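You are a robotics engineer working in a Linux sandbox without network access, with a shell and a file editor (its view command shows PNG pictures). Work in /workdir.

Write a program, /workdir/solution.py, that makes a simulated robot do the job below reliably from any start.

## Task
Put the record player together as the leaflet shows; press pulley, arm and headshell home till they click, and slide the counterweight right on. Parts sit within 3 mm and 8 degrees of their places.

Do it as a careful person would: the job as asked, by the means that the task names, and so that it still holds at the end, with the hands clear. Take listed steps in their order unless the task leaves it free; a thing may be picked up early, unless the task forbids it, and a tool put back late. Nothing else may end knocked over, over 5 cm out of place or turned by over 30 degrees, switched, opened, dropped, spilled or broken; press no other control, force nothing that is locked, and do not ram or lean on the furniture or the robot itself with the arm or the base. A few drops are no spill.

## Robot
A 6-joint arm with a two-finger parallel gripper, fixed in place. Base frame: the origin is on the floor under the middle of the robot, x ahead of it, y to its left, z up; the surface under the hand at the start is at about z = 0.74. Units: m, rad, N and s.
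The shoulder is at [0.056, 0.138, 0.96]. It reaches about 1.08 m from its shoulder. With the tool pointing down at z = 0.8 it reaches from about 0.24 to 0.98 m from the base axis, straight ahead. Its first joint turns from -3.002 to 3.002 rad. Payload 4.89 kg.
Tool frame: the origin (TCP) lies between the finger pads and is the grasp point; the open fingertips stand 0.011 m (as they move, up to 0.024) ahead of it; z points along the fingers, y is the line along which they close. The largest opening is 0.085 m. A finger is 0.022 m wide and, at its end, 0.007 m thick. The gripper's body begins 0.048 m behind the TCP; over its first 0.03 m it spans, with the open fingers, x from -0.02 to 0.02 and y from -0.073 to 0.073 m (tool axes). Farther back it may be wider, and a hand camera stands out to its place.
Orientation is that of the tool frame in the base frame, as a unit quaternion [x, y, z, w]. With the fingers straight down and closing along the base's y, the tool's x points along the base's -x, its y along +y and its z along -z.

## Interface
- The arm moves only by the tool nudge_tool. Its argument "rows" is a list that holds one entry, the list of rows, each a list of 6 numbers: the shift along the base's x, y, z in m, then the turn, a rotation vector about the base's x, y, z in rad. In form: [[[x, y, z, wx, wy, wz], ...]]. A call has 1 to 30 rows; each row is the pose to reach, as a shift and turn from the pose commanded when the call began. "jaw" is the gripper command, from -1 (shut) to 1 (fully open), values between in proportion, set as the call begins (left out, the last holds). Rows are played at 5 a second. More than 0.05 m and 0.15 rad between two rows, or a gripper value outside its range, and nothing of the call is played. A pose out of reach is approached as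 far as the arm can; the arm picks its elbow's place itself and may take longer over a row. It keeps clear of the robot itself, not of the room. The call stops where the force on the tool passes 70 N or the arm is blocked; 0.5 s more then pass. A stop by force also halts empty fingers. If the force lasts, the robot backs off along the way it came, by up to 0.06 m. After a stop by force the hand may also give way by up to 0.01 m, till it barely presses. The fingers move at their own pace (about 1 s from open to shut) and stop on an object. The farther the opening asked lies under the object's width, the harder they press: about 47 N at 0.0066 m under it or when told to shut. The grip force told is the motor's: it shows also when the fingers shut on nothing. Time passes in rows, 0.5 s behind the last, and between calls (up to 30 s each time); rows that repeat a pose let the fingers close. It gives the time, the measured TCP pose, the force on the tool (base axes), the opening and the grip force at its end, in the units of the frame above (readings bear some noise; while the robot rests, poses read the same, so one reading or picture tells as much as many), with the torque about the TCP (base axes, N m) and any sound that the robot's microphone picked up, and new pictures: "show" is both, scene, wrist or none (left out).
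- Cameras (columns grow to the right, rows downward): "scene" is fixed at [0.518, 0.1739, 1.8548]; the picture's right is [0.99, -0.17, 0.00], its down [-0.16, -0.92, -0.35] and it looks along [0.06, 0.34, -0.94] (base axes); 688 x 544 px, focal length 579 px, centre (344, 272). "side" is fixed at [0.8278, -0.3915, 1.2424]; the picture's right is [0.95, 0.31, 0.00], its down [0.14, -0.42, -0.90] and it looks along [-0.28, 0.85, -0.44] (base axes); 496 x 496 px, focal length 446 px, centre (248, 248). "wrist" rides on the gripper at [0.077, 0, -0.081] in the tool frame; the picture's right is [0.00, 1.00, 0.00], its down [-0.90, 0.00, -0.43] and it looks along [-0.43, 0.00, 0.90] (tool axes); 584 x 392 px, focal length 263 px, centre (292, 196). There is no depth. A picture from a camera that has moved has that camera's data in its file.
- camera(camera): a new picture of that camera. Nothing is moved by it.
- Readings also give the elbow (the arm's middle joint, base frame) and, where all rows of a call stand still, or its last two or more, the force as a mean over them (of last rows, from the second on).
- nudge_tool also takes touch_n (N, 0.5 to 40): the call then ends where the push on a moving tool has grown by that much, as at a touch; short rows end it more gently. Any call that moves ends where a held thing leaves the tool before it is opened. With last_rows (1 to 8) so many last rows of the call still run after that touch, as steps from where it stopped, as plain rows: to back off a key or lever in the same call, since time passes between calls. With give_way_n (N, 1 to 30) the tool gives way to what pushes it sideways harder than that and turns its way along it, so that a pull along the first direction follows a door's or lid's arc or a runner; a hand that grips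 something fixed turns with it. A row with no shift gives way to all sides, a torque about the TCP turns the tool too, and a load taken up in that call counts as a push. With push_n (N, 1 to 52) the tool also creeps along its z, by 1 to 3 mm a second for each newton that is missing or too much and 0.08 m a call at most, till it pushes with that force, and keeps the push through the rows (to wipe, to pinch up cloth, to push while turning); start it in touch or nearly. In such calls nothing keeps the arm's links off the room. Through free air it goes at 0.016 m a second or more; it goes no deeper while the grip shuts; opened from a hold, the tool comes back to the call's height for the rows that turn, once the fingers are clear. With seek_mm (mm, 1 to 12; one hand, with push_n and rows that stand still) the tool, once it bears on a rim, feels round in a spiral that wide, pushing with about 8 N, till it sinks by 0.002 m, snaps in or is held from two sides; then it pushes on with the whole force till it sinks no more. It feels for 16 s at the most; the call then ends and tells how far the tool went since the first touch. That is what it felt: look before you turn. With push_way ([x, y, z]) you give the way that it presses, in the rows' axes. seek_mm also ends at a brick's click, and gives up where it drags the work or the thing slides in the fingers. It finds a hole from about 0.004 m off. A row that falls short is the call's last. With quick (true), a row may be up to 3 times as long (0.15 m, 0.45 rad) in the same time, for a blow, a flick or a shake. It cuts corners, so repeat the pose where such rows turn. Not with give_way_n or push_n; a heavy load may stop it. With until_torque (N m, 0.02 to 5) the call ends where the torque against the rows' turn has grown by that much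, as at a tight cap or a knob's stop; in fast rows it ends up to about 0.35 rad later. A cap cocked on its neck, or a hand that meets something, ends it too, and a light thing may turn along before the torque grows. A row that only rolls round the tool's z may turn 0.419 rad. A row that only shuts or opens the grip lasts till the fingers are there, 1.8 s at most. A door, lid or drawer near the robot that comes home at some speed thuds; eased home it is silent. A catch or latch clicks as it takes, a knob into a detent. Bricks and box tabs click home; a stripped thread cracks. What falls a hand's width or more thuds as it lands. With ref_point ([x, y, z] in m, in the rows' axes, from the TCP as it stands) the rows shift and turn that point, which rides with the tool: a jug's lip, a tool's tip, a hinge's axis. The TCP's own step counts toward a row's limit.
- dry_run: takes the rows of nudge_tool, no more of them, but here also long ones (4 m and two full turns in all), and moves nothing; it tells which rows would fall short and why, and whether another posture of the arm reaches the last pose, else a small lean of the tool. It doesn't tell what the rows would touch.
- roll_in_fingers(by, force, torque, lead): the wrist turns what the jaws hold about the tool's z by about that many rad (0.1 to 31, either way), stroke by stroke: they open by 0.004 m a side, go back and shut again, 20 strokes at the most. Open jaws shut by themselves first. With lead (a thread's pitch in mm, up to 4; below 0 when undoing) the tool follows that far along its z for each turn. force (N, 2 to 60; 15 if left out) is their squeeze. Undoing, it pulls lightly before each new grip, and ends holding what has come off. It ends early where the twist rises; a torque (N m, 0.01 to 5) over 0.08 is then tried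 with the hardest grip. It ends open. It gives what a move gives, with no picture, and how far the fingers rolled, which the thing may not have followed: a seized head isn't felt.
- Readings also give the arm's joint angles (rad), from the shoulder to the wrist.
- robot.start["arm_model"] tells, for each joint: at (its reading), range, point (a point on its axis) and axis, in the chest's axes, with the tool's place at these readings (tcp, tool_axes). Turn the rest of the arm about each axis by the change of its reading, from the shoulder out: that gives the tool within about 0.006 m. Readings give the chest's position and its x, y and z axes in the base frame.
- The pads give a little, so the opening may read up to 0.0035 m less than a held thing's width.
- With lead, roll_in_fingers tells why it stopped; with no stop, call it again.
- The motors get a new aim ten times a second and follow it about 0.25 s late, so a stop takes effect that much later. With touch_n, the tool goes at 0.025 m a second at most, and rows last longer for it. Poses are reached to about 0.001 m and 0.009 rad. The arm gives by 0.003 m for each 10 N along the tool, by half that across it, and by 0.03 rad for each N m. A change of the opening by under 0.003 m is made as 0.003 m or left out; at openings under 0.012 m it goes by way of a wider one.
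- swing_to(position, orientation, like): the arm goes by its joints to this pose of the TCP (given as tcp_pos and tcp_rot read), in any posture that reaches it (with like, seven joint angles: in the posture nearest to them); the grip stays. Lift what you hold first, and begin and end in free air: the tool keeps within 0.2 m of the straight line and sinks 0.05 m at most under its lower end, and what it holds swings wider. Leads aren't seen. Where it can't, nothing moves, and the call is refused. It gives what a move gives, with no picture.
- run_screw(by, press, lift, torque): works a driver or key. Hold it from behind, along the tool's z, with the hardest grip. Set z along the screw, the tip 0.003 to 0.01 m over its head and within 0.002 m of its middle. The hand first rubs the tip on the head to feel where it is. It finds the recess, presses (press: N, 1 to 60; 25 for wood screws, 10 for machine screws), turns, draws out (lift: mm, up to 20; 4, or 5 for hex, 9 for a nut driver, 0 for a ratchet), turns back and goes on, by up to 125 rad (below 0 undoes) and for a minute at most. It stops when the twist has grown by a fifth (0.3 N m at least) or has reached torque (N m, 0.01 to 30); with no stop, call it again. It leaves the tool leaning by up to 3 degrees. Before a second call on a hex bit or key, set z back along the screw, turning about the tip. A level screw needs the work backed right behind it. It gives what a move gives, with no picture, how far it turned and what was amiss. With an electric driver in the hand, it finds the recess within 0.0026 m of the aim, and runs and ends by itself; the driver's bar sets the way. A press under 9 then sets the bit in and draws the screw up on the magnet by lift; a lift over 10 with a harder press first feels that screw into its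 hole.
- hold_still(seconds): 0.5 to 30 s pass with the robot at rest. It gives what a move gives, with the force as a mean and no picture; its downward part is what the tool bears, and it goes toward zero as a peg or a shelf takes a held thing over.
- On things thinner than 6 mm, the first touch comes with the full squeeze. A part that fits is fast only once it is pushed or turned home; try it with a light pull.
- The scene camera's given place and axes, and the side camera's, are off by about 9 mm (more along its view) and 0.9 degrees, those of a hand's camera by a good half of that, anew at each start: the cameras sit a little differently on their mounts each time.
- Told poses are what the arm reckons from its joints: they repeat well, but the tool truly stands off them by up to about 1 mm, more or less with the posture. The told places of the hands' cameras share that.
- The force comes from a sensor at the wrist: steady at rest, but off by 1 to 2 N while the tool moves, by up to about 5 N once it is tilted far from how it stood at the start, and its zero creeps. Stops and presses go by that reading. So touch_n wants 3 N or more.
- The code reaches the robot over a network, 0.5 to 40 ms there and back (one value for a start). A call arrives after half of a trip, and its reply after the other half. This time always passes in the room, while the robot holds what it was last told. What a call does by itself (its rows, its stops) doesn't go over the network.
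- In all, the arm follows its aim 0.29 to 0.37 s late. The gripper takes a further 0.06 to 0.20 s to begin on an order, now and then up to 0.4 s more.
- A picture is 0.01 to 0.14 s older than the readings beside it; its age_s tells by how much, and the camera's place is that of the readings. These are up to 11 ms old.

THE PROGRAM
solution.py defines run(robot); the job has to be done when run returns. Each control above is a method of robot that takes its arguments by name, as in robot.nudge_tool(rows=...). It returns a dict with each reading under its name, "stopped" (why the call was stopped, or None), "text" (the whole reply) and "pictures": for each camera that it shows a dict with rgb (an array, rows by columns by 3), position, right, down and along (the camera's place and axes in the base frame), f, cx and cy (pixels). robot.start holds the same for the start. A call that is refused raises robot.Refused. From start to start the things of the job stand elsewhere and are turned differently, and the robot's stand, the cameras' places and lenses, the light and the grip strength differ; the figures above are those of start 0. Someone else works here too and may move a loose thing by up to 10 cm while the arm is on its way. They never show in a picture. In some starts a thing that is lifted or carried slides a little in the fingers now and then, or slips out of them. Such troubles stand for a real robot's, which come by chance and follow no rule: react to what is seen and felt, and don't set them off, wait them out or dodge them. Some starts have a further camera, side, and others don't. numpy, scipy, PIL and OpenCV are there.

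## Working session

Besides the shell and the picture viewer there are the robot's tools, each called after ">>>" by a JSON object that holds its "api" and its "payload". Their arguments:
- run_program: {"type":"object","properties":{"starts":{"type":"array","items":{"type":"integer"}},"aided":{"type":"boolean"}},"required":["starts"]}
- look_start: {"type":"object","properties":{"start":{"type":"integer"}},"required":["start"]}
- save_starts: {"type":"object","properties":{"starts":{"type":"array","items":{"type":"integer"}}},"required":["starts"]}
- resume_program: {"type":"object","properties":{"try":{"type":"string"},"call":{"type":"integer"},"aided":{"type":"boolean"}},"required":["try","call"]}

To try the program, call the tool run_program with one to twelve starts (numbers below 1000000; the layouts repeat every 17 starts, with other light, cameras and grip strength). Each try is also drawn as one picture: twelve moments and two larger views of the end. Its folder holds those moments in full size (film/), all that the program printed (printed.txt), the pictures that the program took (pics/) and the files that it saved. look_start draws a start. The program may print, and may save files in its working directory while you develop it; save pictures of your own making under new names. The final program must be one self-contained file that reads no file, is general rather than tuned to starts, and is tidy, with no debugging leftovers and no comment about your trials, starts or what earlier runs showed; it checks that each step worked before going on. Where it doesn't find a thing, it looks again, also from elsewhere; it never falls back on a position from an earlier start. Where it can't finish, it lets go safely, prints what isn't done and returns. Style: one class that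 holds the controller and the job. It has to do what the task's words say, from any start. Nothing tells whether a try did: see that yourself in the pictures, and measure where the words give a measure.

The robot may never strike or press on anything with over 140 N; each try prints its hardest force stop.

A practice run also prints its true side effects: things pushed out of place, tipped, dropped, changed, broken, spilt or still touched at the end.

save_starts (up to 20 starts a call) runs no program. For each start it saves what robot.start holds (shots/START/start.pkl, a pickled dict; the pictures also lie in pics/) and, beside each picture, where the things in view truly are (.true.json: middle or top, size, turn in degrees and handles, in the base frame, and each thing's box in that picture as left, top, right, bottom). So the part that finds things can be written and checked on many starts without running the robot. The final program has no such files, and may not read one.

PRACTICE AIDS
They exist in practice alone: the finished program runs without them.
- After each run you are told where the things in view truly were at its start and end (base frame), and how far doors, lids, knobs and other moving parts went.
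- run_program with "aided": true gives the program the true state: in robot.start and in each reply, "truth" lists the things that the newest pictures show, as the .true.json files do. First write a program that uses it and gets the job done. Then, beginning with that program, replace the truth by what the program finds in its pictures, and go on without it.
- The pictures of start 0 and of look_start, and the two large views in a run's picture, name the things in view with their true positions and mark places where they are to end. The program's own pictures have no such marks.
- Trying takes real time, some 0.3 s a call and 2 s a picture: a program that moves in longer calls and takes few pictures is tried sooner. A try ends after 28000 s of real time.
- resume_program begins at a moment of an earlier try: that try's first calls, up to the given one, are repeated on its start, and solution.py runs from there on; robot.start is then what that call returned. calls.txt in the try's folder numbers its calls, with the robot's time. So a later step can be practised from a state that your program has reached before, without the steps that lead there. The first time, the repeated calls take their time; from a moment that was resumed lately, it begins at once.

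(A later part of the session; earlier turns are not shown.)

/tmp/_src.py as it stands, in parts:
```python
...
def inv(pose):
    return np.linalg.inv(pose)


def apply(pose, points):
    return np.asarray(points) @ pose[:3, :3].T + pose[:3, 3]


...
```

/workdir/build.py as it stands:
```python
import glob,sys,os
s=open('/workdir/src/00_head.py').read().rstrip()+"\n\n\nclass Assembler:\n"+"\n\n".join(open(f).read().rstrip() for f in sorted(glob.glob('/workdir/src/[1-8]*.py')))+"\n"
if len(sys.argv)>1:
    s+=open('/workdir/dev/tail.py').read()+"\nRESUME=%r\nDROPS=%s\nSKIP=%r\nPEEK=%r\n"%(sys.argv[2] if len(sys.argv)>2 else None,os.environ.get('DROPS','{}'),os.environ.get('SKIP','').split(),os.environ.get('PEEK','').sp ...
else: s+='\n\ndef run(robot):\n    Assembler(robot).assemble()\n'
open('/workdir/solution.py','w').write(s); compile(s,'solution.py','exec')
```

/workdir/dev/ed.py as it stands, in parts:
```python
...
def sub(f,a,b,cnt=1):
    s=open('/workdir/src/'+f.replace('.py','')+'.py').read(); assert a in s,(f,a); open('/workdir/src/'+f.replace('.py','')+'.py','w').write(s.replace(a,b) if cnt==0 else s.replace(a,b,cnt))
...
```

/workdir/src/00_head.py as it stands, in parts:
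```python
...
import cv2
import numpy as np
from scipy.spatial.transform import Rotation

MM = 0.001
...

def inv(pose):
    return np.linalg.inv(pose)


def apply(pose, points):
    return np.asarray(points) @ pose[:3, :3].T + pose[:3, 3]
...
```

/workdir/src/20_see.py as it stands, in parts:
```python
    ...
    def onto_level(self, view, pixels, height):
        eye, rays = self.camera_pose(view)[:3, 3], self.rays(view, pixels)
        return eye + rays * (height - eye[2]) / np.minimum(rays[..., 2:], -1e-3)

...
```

```bash
cd /workdir; cat dev/tail.py; cat dev/br.sh dev/lg.sh; python3 build.py; wc solution.py; ls runs | tail -20; df -h /workdir | tail -1
```

```text
# ---- dev instrumentation
import pickle, time, os, sys, json
np.set_printoptions(precision=1, suppress=True, linewidth=170)
TN={'plinth':'walnut plinth','tray':'parts board','pulley':'motor pulley','idler':'idler wheel','hub':'spindle hub','platter':'spoked platter','mat':'cork mat','weight':'spindle weight','arm':'pickup arm','counterweight':'counterweight','headshell':'headshell','leaflet':'record player leaflet'}
class Wrap:
    def __init__(s,r): s.r=r; s.n=0; s.start=r.start; s.Refused=r.Refused; s.truth={}; s.log=open('log.txt','w'); s.t=0; s.T={}; s.N={}
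    def __getattr__(s,k):
        f=getattr(s.r,k)
        def g(**a):
            s.n+=1; t0=time.time(); d=f(**a); s.T[k]=s.T.get(k,0)+time.time()-t0; s.N[k]=s.N.get(k,0)+1; s.t=d.get('time') or s.t
            for x in d.get('truth') or []: s.truth[x['name']]=x
            if k!='camera':
                extra=[l for l in d['text'].split('\n') if not re.fullmatch('stops so far: [^|]*',l) and not l.startswith(('time','tcp_','force:','moment','grip_w','finger_f','joint','elbow','chest','truth','mean '))]
                o={q:w for q,w in a.items() if q not in('rows','push_way')}
                extra=[e.replace('the force on the tool changed by as much as was asked; the commanded pose now lies on the row\'s line, as far along as the tool got','touch') for e in extra]
                if 'jaw' in o or 'touch_n' in o and len(extra)<2 and all(e.endswith('touch') for e in extra): o={}; extra=[e for e in extra if not e.endswith('touch')]
                if o or extra: s.log.write('  #%d t%.0f %s n%d p%s F%s w%.1f %s\n'%(s.n,s.t,o,len(a.get('rows',[[]])[0]),np.array(d['tcp_pos'])*1e3,np.array(d['force']),d['grip_width']*1e3,' | '.join(extra)[:330])); s.log.flush()
            return d
        return g
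def tw(a,b): return twist_between(a,b)*[1e3,1e3,1e3,57.3,57.3,57.3]
KEEP=('mount','calibrated','grey','table','table_top','bare','poses','done','held','grip','clicked','presses','brought','dropped','doubted','tries','put_downs','jostled')
class Dev(Assembler):
    def L(s,*a): s.robot.log.write('#%d t%.0f '%(s.robot.n,s.robot.t)+' '.join(str(x) for x in a)+'\n'); s.robot.log.flush()
    def save(s,tag,views,items):
        pickle.dump(dict(views=[{k:(np.uint8(w) if k=='image' else w) for k,w in vars(v).items() if k not in('paints','edges')} for v in views],items=items,mount=s.mount,grey=s.grey,poses=dict(s.poses),table=s.table,truth=dict(s.robot.truth),grip=s.grip),open('d_%03d_%s.pk'%(s.robot.n,tag),'wb'))
    def terr(s,n,P):
        t=s.robot.truth.get(TN[n])
        return '' if t is None else 'truth d%s tilt %s'%((apply(P,s.models[n].middle)-t['centre'])*1e3,t['tilt'])
    def herr(s,tool,g):
        t=s.robot.truth.get(TN[s.held])
        if t is None: return ''
        f=lambda g:(apply(tool@inv(g),s.models[s.held].middle)-t['centre'])@tool[:3,:3]*1e3
        return 'tool-frame err was%s now%s tilt %s est %.0f'%(f(g),f(s.grip),t['tilt'],np.arccos(np.clip((tool@inv(s.grip))[2,2],-1,1))/DEG)
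    def look_from(s,tools):
        s.views=super().look_from(tools); return s.views
    def survey(s,lap):
        r=super().survey(lap); s.L('survey',lap); s.save('survey',r,[]); return r
    def spot(s,n,views,least):
        r=super().spot(n,views,least)
        if not r: s.L('spot none',n)
        return r
    def take_stock(s):
        if RESUME:
            vars(s).update(pickle.load(open(RESUME,'rb')))
            if not isinstance(s.presses,dict): s.presses=dict.fromkeys(SEATS,0)
            return
        super().take_stock(); s.L('stock',tw(np.eye(4),s.mount),round(s.table,4),s.doubted)
    def inspect(s,n,place):
        P,l,W=super().inspect(n,place); s.L('inspect',n,'%.2f'%l,apply(P,s.models[n].middle)*1e3,'up',P[2,:3].round(2).tolist(),s.terr(n,P),*(['misfit',np.array(s.misfit(n,P))*[1e3,1e3,57.3]] if n in SEATS and SEATS[n].on in s.poses and s.misfit(n,P)[1]<.02 else [])); s.save('insp_'+n,W,[(n,P)]); return P,l,W
    def next_move(s,n,*a):
        t0=time.time(); p,i=super().next_move(n,*a)
        if not p: s.L('NOPLAN',n,'%.0fs'%(time.time()-t0)); return p,i
        s.seat=i; s.L('plan',n,'grip',(inv(p.grip)[:3,3]*1e3).round(),'b%.0f'%(p.bite*1e3),'cost %.1f slants %d %d w%.0f o%.0f r%.0f seat %d %.0fs'%(p.cost,*[np.arccos(np.clip(-(x@p.grip)[2,2],-1,1))/DEG for x in(p.take,p.leave)],p.width*1e3,p.opening*1e3,p.release*1e3,i,time.time()-t0)); return p,i
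    def pick(s,n,p):
        if s.drops is None: s.drops=dict(DROPS); s.rng=np.random.default_rng(int(abs(s.robot.start['tcp_pos'][0]*1e4))+os.getpid())
        s.fuse=None
        try:
            super().pick(n,p)
            if s.drops.get(n,0)>0 and s.seat: s.fuse=s.rng.uniform(.02,.12) if s.rng.random()<.5 else s.rng.uniform(.07,.5)
        finally: s.L('pick',n,'l %.2f'%s.likeness(n,s.poses[n],s.views)[0],'w %.1f'%(s.shut*1e3)); s.save('pick_'+n,s.views,[(n,s.poses[n])])
    def see_in_hand(s,views):
        g=s.grip; l=super().see_in_hand(views); s.L('inhand','%.2f'%l,tw(inv(g),inv(s.grip)),s.herr(views[-1].tool,g)); s.save('hand_'+s.held,views[-1:],[(s.held,views[-1].tool@inv(s.grip))]); return l
    def see_base(s,m,poses,views):
        n=SEATS[m].on; P=s.poses[n]; r=super().see_base(m,poses,views); s.L('base',n,'%.2f'%s.agreement(n,s.poses[n],views),tw(P,s.poses[n]),'' if s.held else 'then misfit %s'%(np.array(s.misfit(m,s.poses[m]))*[1e3,1e3,57.3]))
        if s.held or not r: s.save('base_'+n,views,[(n,s.poses[n])])
        return r
    def set_jaws(s,w,rows=1):
        peek=rows==2 and s.next_part() in PEEK
        if peek: s.save('before',[s.picture()],[(s.next_part(),s.poses[s.next_part()])]); s.L('preclose',s.tool[:3,3]*1e3,s.force,s.terr(s.next_part(),s.poses[s.next_part()]))
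        super().set_jaws(w,rows)
        if peek: s.save('after',[s.picture()],[(s.next_part(),s.poses[s.next_part()])]); s.L('postclose',s.tool[:3,3]*1e3,s.force,s.terr(s.next_part(),s.poses[s.next_part()]))
        if rows==2: s.shut=s.width
    shut=0
    def drag(s,n):
        s.L('DRAG',n); super().drag(n); s.L('dragged')
    drops=None; fuse=None
    def nudge(s,rows,**o):
        rows=np.asarray(rows,float)
        if s.held and s.fuse is not None and not o:
            at=s.tool[:3,3]+rows[:,:3]; d=np.cumsum(np.linalg.norm(np.diff(np.vstack([s.tool[:3,3],at]),axis=0),axis=1))
            if d[-1]>s.fuse:
                k=int((d>s.fuse).argmax()); s.fuse=None; T=s.tool; goals=[twisted(T,r) for r in rows]
                if k: super().nudge(rows[:k])
                s.L('TESTDROP',s.held,s.tool[:3,3]*1e3); n=s.held; s.held=None; s.drops[n]-=1
                super().nudge([twist_between(s.tool,g) for g in goals[k:k+2]],jaw=float(min(1,2*(s.width+.012)/OPEN-1)))
                super().nudge(np.zeros((4,6))); s.held=n; return super().nudge(np.zeros((2,6)),jaw=-1)
            s.fuse-=d[-1]
        return super().nudge(rows,**o)
    def clear_doubts(s):
        s.doubted-=set(SKIP)
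        if s.doubted: s.L('DOUBT',s.doubted)
        super().clear_doubts()
    def creep(s,*a,**k):
        r=super().creep(*a,**k); s.L('creep short %.1f'%(r*1e3),s.force); return r
    def next_part(s):
        return next((n for n in SEATS if n not in s.done and n not in SKIP),None)
    def rock(s,w,t):
        s.L('ROCK',t/DEG); super().rock(w,t)
    def advance(s,n):
        pickle.dump({k:getattr(s,k) for k in KEEP},open('state_%03d_%s.pk'%(s.robot.n,n),'wb'))
        try: return super().advance(n)
        except Setback as e: s.L('SETBACK',e); raise
def run(robot):
    t0=time.time(); d=Dev(Wrap(robot))
    try: d.assemble()
    finally: d.L('END',d.done,'real %.0f'%(time.time()-t0),{k:(d.robot.N[k],round(x)) for k,x in d.robot.T.items()})
#!/bin/bash
# brief log: only the unusual lines
for d in /workdir/runs/$1*; do echo "== $d"; python3 - $d <<'P'
import sys,re
L=open(sys.argv[1]+'/log.txt').read().split('\n')
for l in L:
    keep=any(k in l for k in('SETBACK','END','seek','stopped','Traceback','NOPLAN','DRAG','TESTDROP','DOUBT','ROCK','pop')) or 'survey' in l and not l.startswith('#25 ')
    m=re.search(r'inspect (\w+) (\S+)',l)
    if m and float(m[2])<.6: keep=True
    m=re.search(r'plan \w+ cost (\S+)',l)
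    if m and float(m[1])>1.2: keep=True
    m=re.search(r'inhand (\S+) \[(.*?)\]',l)
    if m and (float(m[1])<.45 or max(abs(float(x)) for x in m[2].split())>1.6): keep=True
    m=re.search(r'base \w+ (\S+) \[(.*?)\]',l)
    if m and (float(m[1])<.45 or max(abs(float(x)) for x in m[2].split())>1.2): keep=True
    m=re.search(r'misfit \[(.*?)\]',l)
    if m and any(abs(float(x))>t for x,t in zip(m[1].split(),(1.3,1.3,2.5))): keep=True
    if keep: print(re.sub(r' +',' ',l)[:260])
print('snaps',sum('snap' in l for l in L))
P
done
#!/bin/bash
# lg.sh RUN FROM TO : compact log between call numbers
awk -v a=$2 -v b=$3 '{n=$1; sub("#","",n); if(n+0>=a&&n+0<=b) print}' /workdir/runs/$1*/log.txt | sed -E 's/ +/ /g; s/-0\. /0 /g; s/0\. /0 /g; s/tool-frame err//; s/; the commanded pose.*//; s/ t[0-9]+ / /' | cut -c1-${4:-170}
  1859  13380 110326 solution.py
019_start83
019_start84
019_start86
020_start87
020_start88
020_start89
020_start91
020_start92
020_start93
021_start105
021_start108
021_start94
021_start95
021_start96
022_start110
022_start111
022_start113
022_start116
022_start117
023_start110
/dev/vda        252G   12G   70G  15% /
```

```bash
cd /workdir; cp -r src dev/src_ctx6; awk 'length>120' solution.py | wc -l; awk 'length>130' solution.py | wc -l; awk 'length>140' solution.py | wc -l
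python3 - <<'P'
import re,ast
s=open('/workdir/solution.py').read()
t=ast.parse(s)
names=set()
for n in t.body:
    if isinstance(n,ast.Assign):
        for x in ast.walk(n.targets[0]):
            if isinstance(x,ast.Name): names.add(x.id)
    elif isinstance(n,(ast.FunctionDef,ast.ClassDef)): names.add(n.name)
cls=[n for n in t.body if isinstance(n,ast.ClassDef) and n.name=='Assembler'][0]
for n in cls.body:
    if isinstance(n,ast.FunctionDef): names.add(n.name)
for a in re.findall(r'self\.(\w+)',s): names.add(a)
for n in sorted(names):
    c=len(re.findall(r'\b'+n+r'\b',s))
    if c<2: print('unused',n,c)
print([n.name for n in cls.body if isinstance(n,ast.FunctionDef) and not ast.get_docstring(n)])
# unused locals
for f in ast.walk(t):
    if isinstance(f,ast.FunctionDef):
        st={x.id for x in ast.walk(f) if isinstance(x,ast.Name) and isinstance(x.ctx,ast.Store)}|{a.arg for a in f.args.args}
        ld={x.id for x in ast.walk(f) if isinstance(x,ast.Name) and isinstance(x.ctx,ast.Load)}
        u=st-ld-{'_','self'}
        if u: print(f.name,u)
P
grep -n '' src/*.py | awk -F: '{l=$0; sub(/^[^:]*:[^:]*:/,"",l); if(length(l)>120) print $1":"$2": "length(l)}' | awk -F: '{c[$1]++} END{for(k in c) print k,c[k]}'; dev/lg.sh 023 0 400 150 | grep -E "inspect|END|DOUBT" | tail -12
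```

```text
95
33
7
unused __init__ 1
unused onto_level 1
unused run 1
['__init__', 'box_edges', 'camera_pose', 'project', 'rays', 'onto_level', 'tints', 'tool_turn', 'seat_pose', 'way_in', 'note', 'carried_points', 'set_jaws', 'push', 'picture', 'look_from', 'silhouette', 'is_home', 'next_part']
src/30_search.py 32
src/40_plan.py 21
src/10_init.py 3
src/60_job.py 20
src/50_move.py 10
src/20_see.py 3
src/00_head.py 6
#7 inspect mat 1.05 [536.7 592.7 822.6] up [-0.04, 0.04, 1.0] truth d[-1.3 -0.3 -0.4] tilt 3
#35 inspect mat 1.06 [489.9 596.1 825.1] up [0.0, -0.0, 1.0] truth d[-1.1 0.1 0.1] tilt 0 misfit [-0.5 1. 0.1]
#40 inspect weight 0.85 [814.5 560.4 765.2] up [-0.0, -0.0, 1.0] truth d[-0.5 0.4 -1.8] tilt 0
#65 inspect weight 0.80 [491.2 596.6 843.6] up [-0.0, 0.0, 1.0] truth d[-0.8 -0.4 -0.4] tilt 0 misfit [-0.3 0.6 0 ]
#65 DOUBT {'weight', 'mat'}
#72 inspect mat 0.94 [490.1 596.4 825.1] up [-0.0, -0.0, 1.0] truth d[-1.9 0.4 0.1] tilt 0 misfit [-0.4 0.5 0.2]
#77 inspect weight 0.80 [491.4 596.5 843.6] up [0.0, 0.0, 1.0] truth d[-0.6 -0.5 -0.4] tilt 0 misfit [-0.2 1.4 0 ]
#79 END ['hub', 'platter', 'mat', 'weight'] real 197 {'nudge_tool': (53, 158), 'camera': (26, 13)}
```

```bash
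cd /workdir; for f in src/[1-8]*.py; do grep -n '' $f | awk -v f=$f '{l=$0; sub(/^[^:]*:/,"",l); if(length(l)>120) print substr(f,5,2)":"$0}'; done; cat dev/ed.py
```

```text
10:10:        # The scene: the table, the things on it, those that need another look, and whether the platter may have been turned.
10:15:        # Each part's tries left, and its presses and stopovers so far; the part that is being pushed in; tool poses that failed.
10:16:        self.tries, self.presses, self.put_downs = dict.fromkeys(SEATS, 18), dict.fromkeys(SEATS, 0), dict.fromkeys(SEATS, 0)
20:114:                    ends = [(solid.radius * np.cos(a), solid.radius * np.sin(a), end[2]) for end in (solid.low, solid.high)]
20:192:        """Fits the part's edges to the pictures, chiefly near the frame about; doubt is how far its six freedoms may go."""
20:202:            step = self.robust_step(np.c_[gain, np.cross(levers, gain)], offsets, strengths, reach, stiffness, twist_between(prior, frame))
30:44:        return np.stack(np.meshgrid(*(np.arange(*span, pitch, dtype=np.float32) for span in WORKSPACE), [height]), -1)[:, :, 0]
30:53:            columns, rows = np.flatnonzero(abs(grid[0, :, 0] - eye[0]) < 0.55), np.flatnonzero(abs(grid[:, 0, 1] - eye[1]) < 0.55)
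30:57:            paints, image, free = (cv2.remap(cv2.GaussianBlur(layer, (0, 0), pitch / (5 * MM)), pixels, None, cv2.INTER_LINEAR)
30:59:            weight = (cv2.erode(free, np.ones((3, 3))) > 0.99) * np.exp(-np.square((points - eye)[..., :2] / 0.3).sum(-1))
30:74:        self.table_top[abs(np.linalg.norm(self.grid(0.01, self.shoulder[2]) - self.shoulder, axis=-1) - 0.72) > 0.38] = 0
30:111:                ground[over] = np.maximum(ground[over], self.poses[other][2, 3] + slab.high[2] + (2 * MM if other == "plinth" else 0))
30:120:        height = self.table + (rise or (STAND if name in SPOKED else 0 if model.size > 0.22 else 0.007)) + min(top, 0.06)
30:125:            score = sum(cv2.filter2D(layer, -1, weights) for layer, weights in zip(maps, cv2.split(self.from_above(name, pose, pitch)))
30:136:                found.append((self.rested(name, shift(places[row, column]) @ poses[choice[row, column]]), best[row, column]))
30:148:            paints[near] = np.where(tops > heights[near], [PAINT[SOLIDS[name][index].colour] for index in which], paints[near])
30:153:        """Places at which the views show the part's colours and not the ground's, whatever its posture; with their scores."""
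30:162:            seen = self.usable(view, pixels).reshape(ground.shape) & (np.linalg.norm(points - view.told[:3, 3], axis=-1) < 0.62)
30:175:            found.append((self.rested(name, shift(points[row, column] - self.models[name].middle)), 0.7 + 1.5 * scores.max()))
30:210:            edge_sum += edges[..., 0] @ (normals[:, 0] ** 2 - normals[:, 1] ** 2) + edges[..., 1] @ (2 * normals.prod(1))
30:212:            column, row = np.moveaxis(np.rint(self.project(view, apply(pose, skin[which >= 0])) + slides).astype(int), -1, 0)
30:231:        fits = [self.refine(name, pose, views, [0.005, 0.005, rise, lean, lean, 0.15], (4, 3, 2, 1.5, 1.5)) for _, pose in ranked[:5]]
30:256:        """The arm's best fit among all rolls about its tube, which change its outline but little; and that fit's likeness."""
30:261:            fits.append(self.refine("arm", guess, views, [0.002, 0.002, 0.002, 0.03, 0.15, 0.03], (3, 2.5, 2, 1.5, 1.5)))
30:267:        poses = [self.rested(name, shift(place) @ pose) for pose in self.orientations(name, POSTURES.get(name, (0,)), step)]
30:272:        return poses + [pose for pose in self.homes(name) if np.linalg.norm((apply(pose, self.models[name].middle) - place)[:2]) < 0.04]
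30:279:            core, around = (cv2.GaussianBlur(view.paints[..., PAINT[colour]], (0, 0), share * size) for share in (0.55, 1.6))
30:293:        points = np.mgrid[-reach:reach:3 * MM, -reach:reach:3 * MM, 6 * MM:0.15:3 * MM].reshape(3, -1).T + [*place[:2], self.table]
30:303:        return [pose for pose in poses if abs(self.room(apply(pose, self.models[name].skin[::3]), (name,)).min()) < 8 * MM]
30:306:        """Poses of the mat, at any slope, bred to cover just its colour in the views, so that the platter cannot mislead them."""
30:310:        corks = [cv2.GaussianBlur(np.minimum(1, 3 * view.paints[..., PAINT["cork"]]) - 0.5 * view.free, (0, 0), 2) for view in views]
30:315:            scores = sum(cv2.remap(cork, np.float32(self.project(view, points)), None, cv2.INTER_LINEAR) @ signs for cork, view in zip(corks, views))
30:320:        """Ways in which the arm could lie, at any slope, with its housing and its socket on two black lumps near the place."""
30:324:            for end in self.lumps(points[abs(np.linalg.norm(points - housing, axis=1) - span[1]) < 9 * MM], views, "black", 7 * MM, 4):
30:337:        worth = [self.usable(view, self.project(view, points)).mean() ** 2 / np.linalg.norm(view.told[:3, 3] - points.mean(0))
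30:342:        """How clearly the pictures show the pulley's bore at its foot and its groove near the top; below 0 for the reverse."""
30:357:                band = [np.log(shades(view, 7, heading(eye) + np.linspace(-0.6, 0.6, 5), groove + step)).mean() for step in (-1.5, 0, 1.5)]
30:373:        level = self.refine(name, lying if rests else level, views, [0.002, 0.002, 5e-5 if rests else 0.002, 1e-4, 1e-4, 0.1], (2, 1.5, 1.5))
40:9:            out, side = np.stack([np.cos(pan), np.sin(pan), 0 * pan], -1), np.stack([-np.sin(pan), np.cos(pan), 0 * pan], -1)
40:29:        tools = (moves[:, None] @ np.array([tool @ turn(roll * Z) for roll in (0, 0.1, -0.1, 0.2, -0.2)])).reshape(-1, 4, 4)
40:40:        finger = [((-11, 11), (half, half + 7.5), (tip - 37, tip)), ((-11, 11), (half, half + 15), (tip - 45, tip - 21)),
40:41:                  ((-14, 14), (half, half + 25), (tip - 52, tip - 36)), ((-14, 14), (half, half + 33), (tip - 64, tip - 43)),
40:76:            if name not in skip and np.linalg.norm(np.maximum(0, np.maximum(low - middle, middle - high))) < model.size / 2 + limit:
40:88:        links = np.stack([wrist + 0.06 * tools[:, :3, 2], wrist, knuckle, knuckle - 0.13 * np.c_[-np.sin(pan), np.cos(pan), 0 * pan]], 1)
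40:94:        """All ways to hold the part: the tool pose in the part's frame, the width held, the depth of the bite and a cost."""
40:100:                for slant, aside, past in itertools.product(line.slants, np.arange(-12, 13, 3) * MM, np.arange(-4, 17, 1.5) * MM):
40:110:                            cost = line.cost + 1.2 * max(0, 1 - share) + 20 * abs(aside) + 8 * abs(past - 0.006) + 6 * lever
40:136:        return np.where((abs(angles[..., 5]) < 2.92) & (slant < 62 * DEG) & (lowest > self.table + 0.8 * MM), cost, np.inf)
40:139:        """The poses alike to this one and the effort of each grip on each, also this far off; it is infinite where the fingertips have no room."""
40:155:        """The best of the stances for the grip of this index, judged by the whole hand: its cost, the pose and the opening."""
40:166:                costs = np.where(free > 0.8 * MM, efforts[viable] + 0.6 * np.exp(-free / 0.002) + 0.0012 / gap - 0.15, np.inf)
40:194:            spot = np.array([self.shoulder[0] + radius * np.cos(azimuth), self.shoulder[1] + radius * np.sin(azimuth), self.table])
40:208:        return min(np.linalg.norm(twist_between(pose, alike) / [0.04, 0.04, 0.04, 0.4, 0.4, 0.4]) for alike in self.alikes(name, other)) < 1
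40:213:            yield [shift(SEATS[name].short * Z) @ self.seat_pose(name) @ turn(yaw * DEG * Z) for yaw in range(30, 301, 30)], True
40:215:        if min(angle_between(lean[2, :3], alike[2, :3]) for lean in leans for alike in self.alikes(name, now)) > 15 * DEG:
40:219:            poses = [shift(spot) @ turn((heading(spot - self.shoulder) + yaw) * Z) @ lean @ shift(-self.models[name].middle) for yaw in yaws]
40:221:            yield [pose for pose in poses if self.room(apply(pose, self.models[name].skin) + 0.02 * Z, (name,)).min() > 0.019], False
40:224:        """Poses from which the part settles into this one when let go, with a cost; the later ones need less turning over."""
40:238:        """How to carry the part, planned as if it lay this much higher, to its seat or to a stopover; and whether to its seat."""
50:60:        count = int(max(np.linalg.norm(np.diff(offsets, axis=0)) / 0.035, abs(np.diff(angles[:, [0, 3, 4, 5]], axis=0)).max() / 0.1)) + 2
50:64:            level.append(shift(self.shoulder * [1, 1, 0] + mix @ radii * np.array([np.cos(mix @ azimuths), np.sin(mix @ azimuths), 0]))
50:150:                tools.append(self.within_reach(frame @ shift(radius + lower, 0, height - 1.5 * lower) @ turn(slant * Y) @ DOWN))
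50:157:        tools = [self.viewpoint(place, distance, aside=aside * distance) for aside in np.array([(0.15, 0.42), (0.15, -0.42), (-0.1, 0)])]
50:195:        """Fits the part at its homes and at these scored places in distant views; returns poses and likenesses, the likeliest first."""
50:201:                    pose, likeness = self.match(name, self.guesses(name, apply(pose, self.models[name].middle)), near, reach)
50:209:        """Notes the most likely pose of the part in distant views, if its likeness is at least this; returns whether it is."""
50:223:            views = self.look_from([self.viewpoint(place, 0.3, aside=0.08 * np.array(aside)) for aside in ((1, 1), (1, -1), (-1, -1), (-1, 1))])
50:264:            if other not in (name, "plinth", "leaflet", "stand", *self.done) and self.distance(other, pose, points).min() < 0.04:
50:296:        rough = max((self.sighting(rough @ turn(yaw * Z), view) for yaw in (0, np.pi) for view in views[:2]), key=lambda entry: entry[1])[0]
60:10:        if self.likeness(name, pose, views)[0] < 0.6 * SURE[name] or np.linalg.norm(twist_between(plan.take, pose)[:3]) > 4 * MM:
60:41:        growth, points = self.fingertip(plan.width) - self.fingertip(plan.opening), self.hand_points(plan.width + 4 * MM)
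60:55:        views = [SimpleNamespace(**{**vars(view), "told": inv(view.tool) @ view.told, "free": self.uncovered(view, fronts, 3)})
60:59:        first = pose = self.refine(name, inv(self.grip), views, [0.0006, 0.0004, 0.0003, roll, 0.01, 0.004], (3, 2, 1.5, 1.5), pads)
60:76:        """Measures anew what the part sits on, with the part in the way at these poses; returns whether that is still there."""
60:78:        doubt = [0.0003, 0.0003, 0.00015, 0.0002, 0.0002, 0.004] if base == "plinth" else [0.0006, 0.0006, 0.0006, 0.005, 0.001, 0.01]
60:95:        met = self.cast(name, eye, self.rays(view, pixels).reshape(-1, 3) @ pose[:3, :3])[1].reshape(pixels.shape[:2]) >= 0
60:96:        return cv2.resize(cv2.dilate(np.uint8(met), np.ones((3, 3))), (width, height), interpolation=cv2.INTER_NEAREST) > 0
60:133:            if not self.effort(nearly, self.width) < np.inf or self.clearance(nearly, self.hand_points(plan.width), (name,)) < -MM:
60:167:        return gap() @ way < max(spec.short + 2.5 * MM, 0.4 * spec.entry) and np.linalg.norm(np.cross(gap(), way)) < 4.5 * MM
60:190:        tools = np.array([shift(spot) @ turn(yaw * DEG * Z) @ turn(-slant * DEG * Y) @ DOWN @ shift(0, 0, -self.fingertip(0))
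60:192:        room = np.min([self.clearance(shift(share * slide) @ tools, self.hand_points(0), (name,)) for share in (0, 0.5, 1)], 0)
60:221:                options.append((gain + 0.05 * self.chance.random() - 0.3 * (np.linalg.norm(top + slide - self.shoulder) - 0.6) ** 2, slide))
60:229:                self.nudge([np.r_[share * slide, 0, 0, 0] for share in np.linspace(0, 1, 12)], push_n=4, push_way=(-Z).tolist())
60:241:                 @ shift(0, 0, -self.fingertip(width)) for spoke, flip, slant in itertools.product(range(0, 360, 90), (0, 180), (0, -10, 10))]
60:243:        arc = min(arcs, key=lambda arc: self.effort(arc, width).max() + 9 * (self.clearance(arc, self.hand_points(width + 0.01), SPOKED).min() < MM))
60:268:        return -2.5 * MM < along < 1.8 * MM and across < 2.2 * MM and angle < 5 * DEG and (self.presses[name] > 1 or not SEATS[name].clicks)
60:273:        return -4 * MM < along < SEATS[name].entry + 2 * MM and across < 6 * MM and (angle < 20 * DEG or SEATS[name].on == "plinth")
60:302:        if self.jostled and self.distance("platter", self.poses["platter"], apply(self.poses["mat"], self.models["mat"].skin)).min() > 0.01:
60:303:            # A mat that was pushed about may have turned the platter, which is in full view only with the mat laid aside.
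import re
def sub(f,a,b,cnt=1):
    s=open('/workdir/src/'+f.replace('.py','')+'.py').read(); assert a in s,(f,a); open('/workdir/src/'+f.replace('.py','')+'.py','w').write(s.replace(a,b) if cnt==0 else s.replace(a,b,cnt))
def fn(f,name,new):
    """replace a whole method"""
    s=open('/workdir/src/'+f.replace('.py','')+'.py').read(); m=re.search(r'(    @staticmethod\n)?    def '+name+r'\(.*?(?=\n\n    (def |@|# --)|\Z)',s,re.S); assert m,name
    open('/workdir/src/'+f.replace('.py','')+'.py','w').write(s[:m.start()]+new.strip('\n')+s[m.end():]+('' if m.end()<len(s) else '\n'))
```

```bash
cd /workdir; python3 - <<'P'
import sys,re,glob
sys.path.insert(0,'dev')
from ed import *
for f in glob.glob('src/*.py'):
    s=open(f).read()
    s=s.replace('np.linalg.norm','norm')
    open(f,'w').write(s)
sub('00_head','import numpy as np\n','import numpy as np\nfrom numpy.linalg import inv, norm\n')
sub('00_head','def inv(pose):\n    return np.linalg.inv(pose)\n\n\n','')
# remove onto_level
s=open('src/20_see.py').read()
s=re.sub(r'    def onto_level.*?\n\n','',s,1,re.S); open('src/20_see.py','w').write(s)
# helpers for a part's middle and surface
for f in glob.glob('src/[2-6]*.py'):
    s=open(f).read()
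    s=re.sub(r'apply\(((?:\w+|self\.poses\[[^\]]+\])), self\.models\[([^\]]+)\]\.middle\)',r'self.middle(\2, \1)',s)
    s=re.sub(r'apply\(((?:\w+|self\.poses\[[^\]]+\])), self\.models\[([^\]]+)\]\.skin\)',r'self.skin(\2, \1)',s)
    open(f,'w').write(s)
sub('20_see','''    @staticmethod
    def line(a, b):''','''    def middle(self, name, pose):
        return apply(pose, self.models[name].middle)

    def skin(self, name, pose):
        return apply(pose, self.models[name].skin)

    @staticmethod
    def line(a, b):''')
P
grep -n "lambda entry" src/*.py | cut -c1-200; echo; for f in src/[1-8]*.py; do grep -n '' $f | awk -v f=$f '{l=$0; sub(/^[^:]*:/,"",l); if(length(l)>120) print substr(f,5,2)":"$0}'; done | wc -l
```

```text
src/30_search.py:229:        ranked.sort(key=lambda entry: -entry[0])
src/30_search.py:232:        return max(((pose, self.likeness(name, pose, views)[0]) for pose in fits), key=lambda entry: entry[1])
src/30_search.py:248:                    for guess in [pose] + [guess for _, guess in sorted(ranked, key=lambda entry: -entry[0])[:8]]]
src/30_search.py:249:            best = max(((fit, self.likeness(name, fit, views)[0]) for fit in fits), key=lambda entry: entry[1])
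src/30_search.py:262:        return max(((fit, self.likeness("arm", fit, views)[0]) for fit in [pose] + fits), key=lambda entry: entry[1])
src/40_plan.py:201:        for _, spot in sorted(spots, key=lambda entry: -entry[0]):
src/40_plan.py:253:                        best = min(best, (0.3 + harder + 0.2 * easier, there, in_seat), key=lambda entry: entry[0])
src/50_move.py:206:        return [entry[1:] for entry in sorted(found, key=lambda entry: -entry[0])]
src/50_move.py:296:        rough = max((self.sighting(rough @ turn(yaw * Z), view) for yaw in (0, np.pi) for view in views[:2]), key=lambda entry: entry[1])[0]
src/50_move.py:313:                for _, guess in sorted(ranked, key=lambda entry: -entry[0])[:4]]
src/50_move.py:314:        return max(((pose, self.agreement("plinth", pose, [view])) for pose in fits), key=lambda entry: entry[1])
src/60_job.py:66:        for _, guess in sorted(ranked, key=lambda entry: -entry[0])[:3]:
src/60_job.py:223:        for _, slide in sorted(options, key=lambda entry: -entry[0]):

81<stdin>:12: DeprecationWarning: 'count' is passed as positional argument
```

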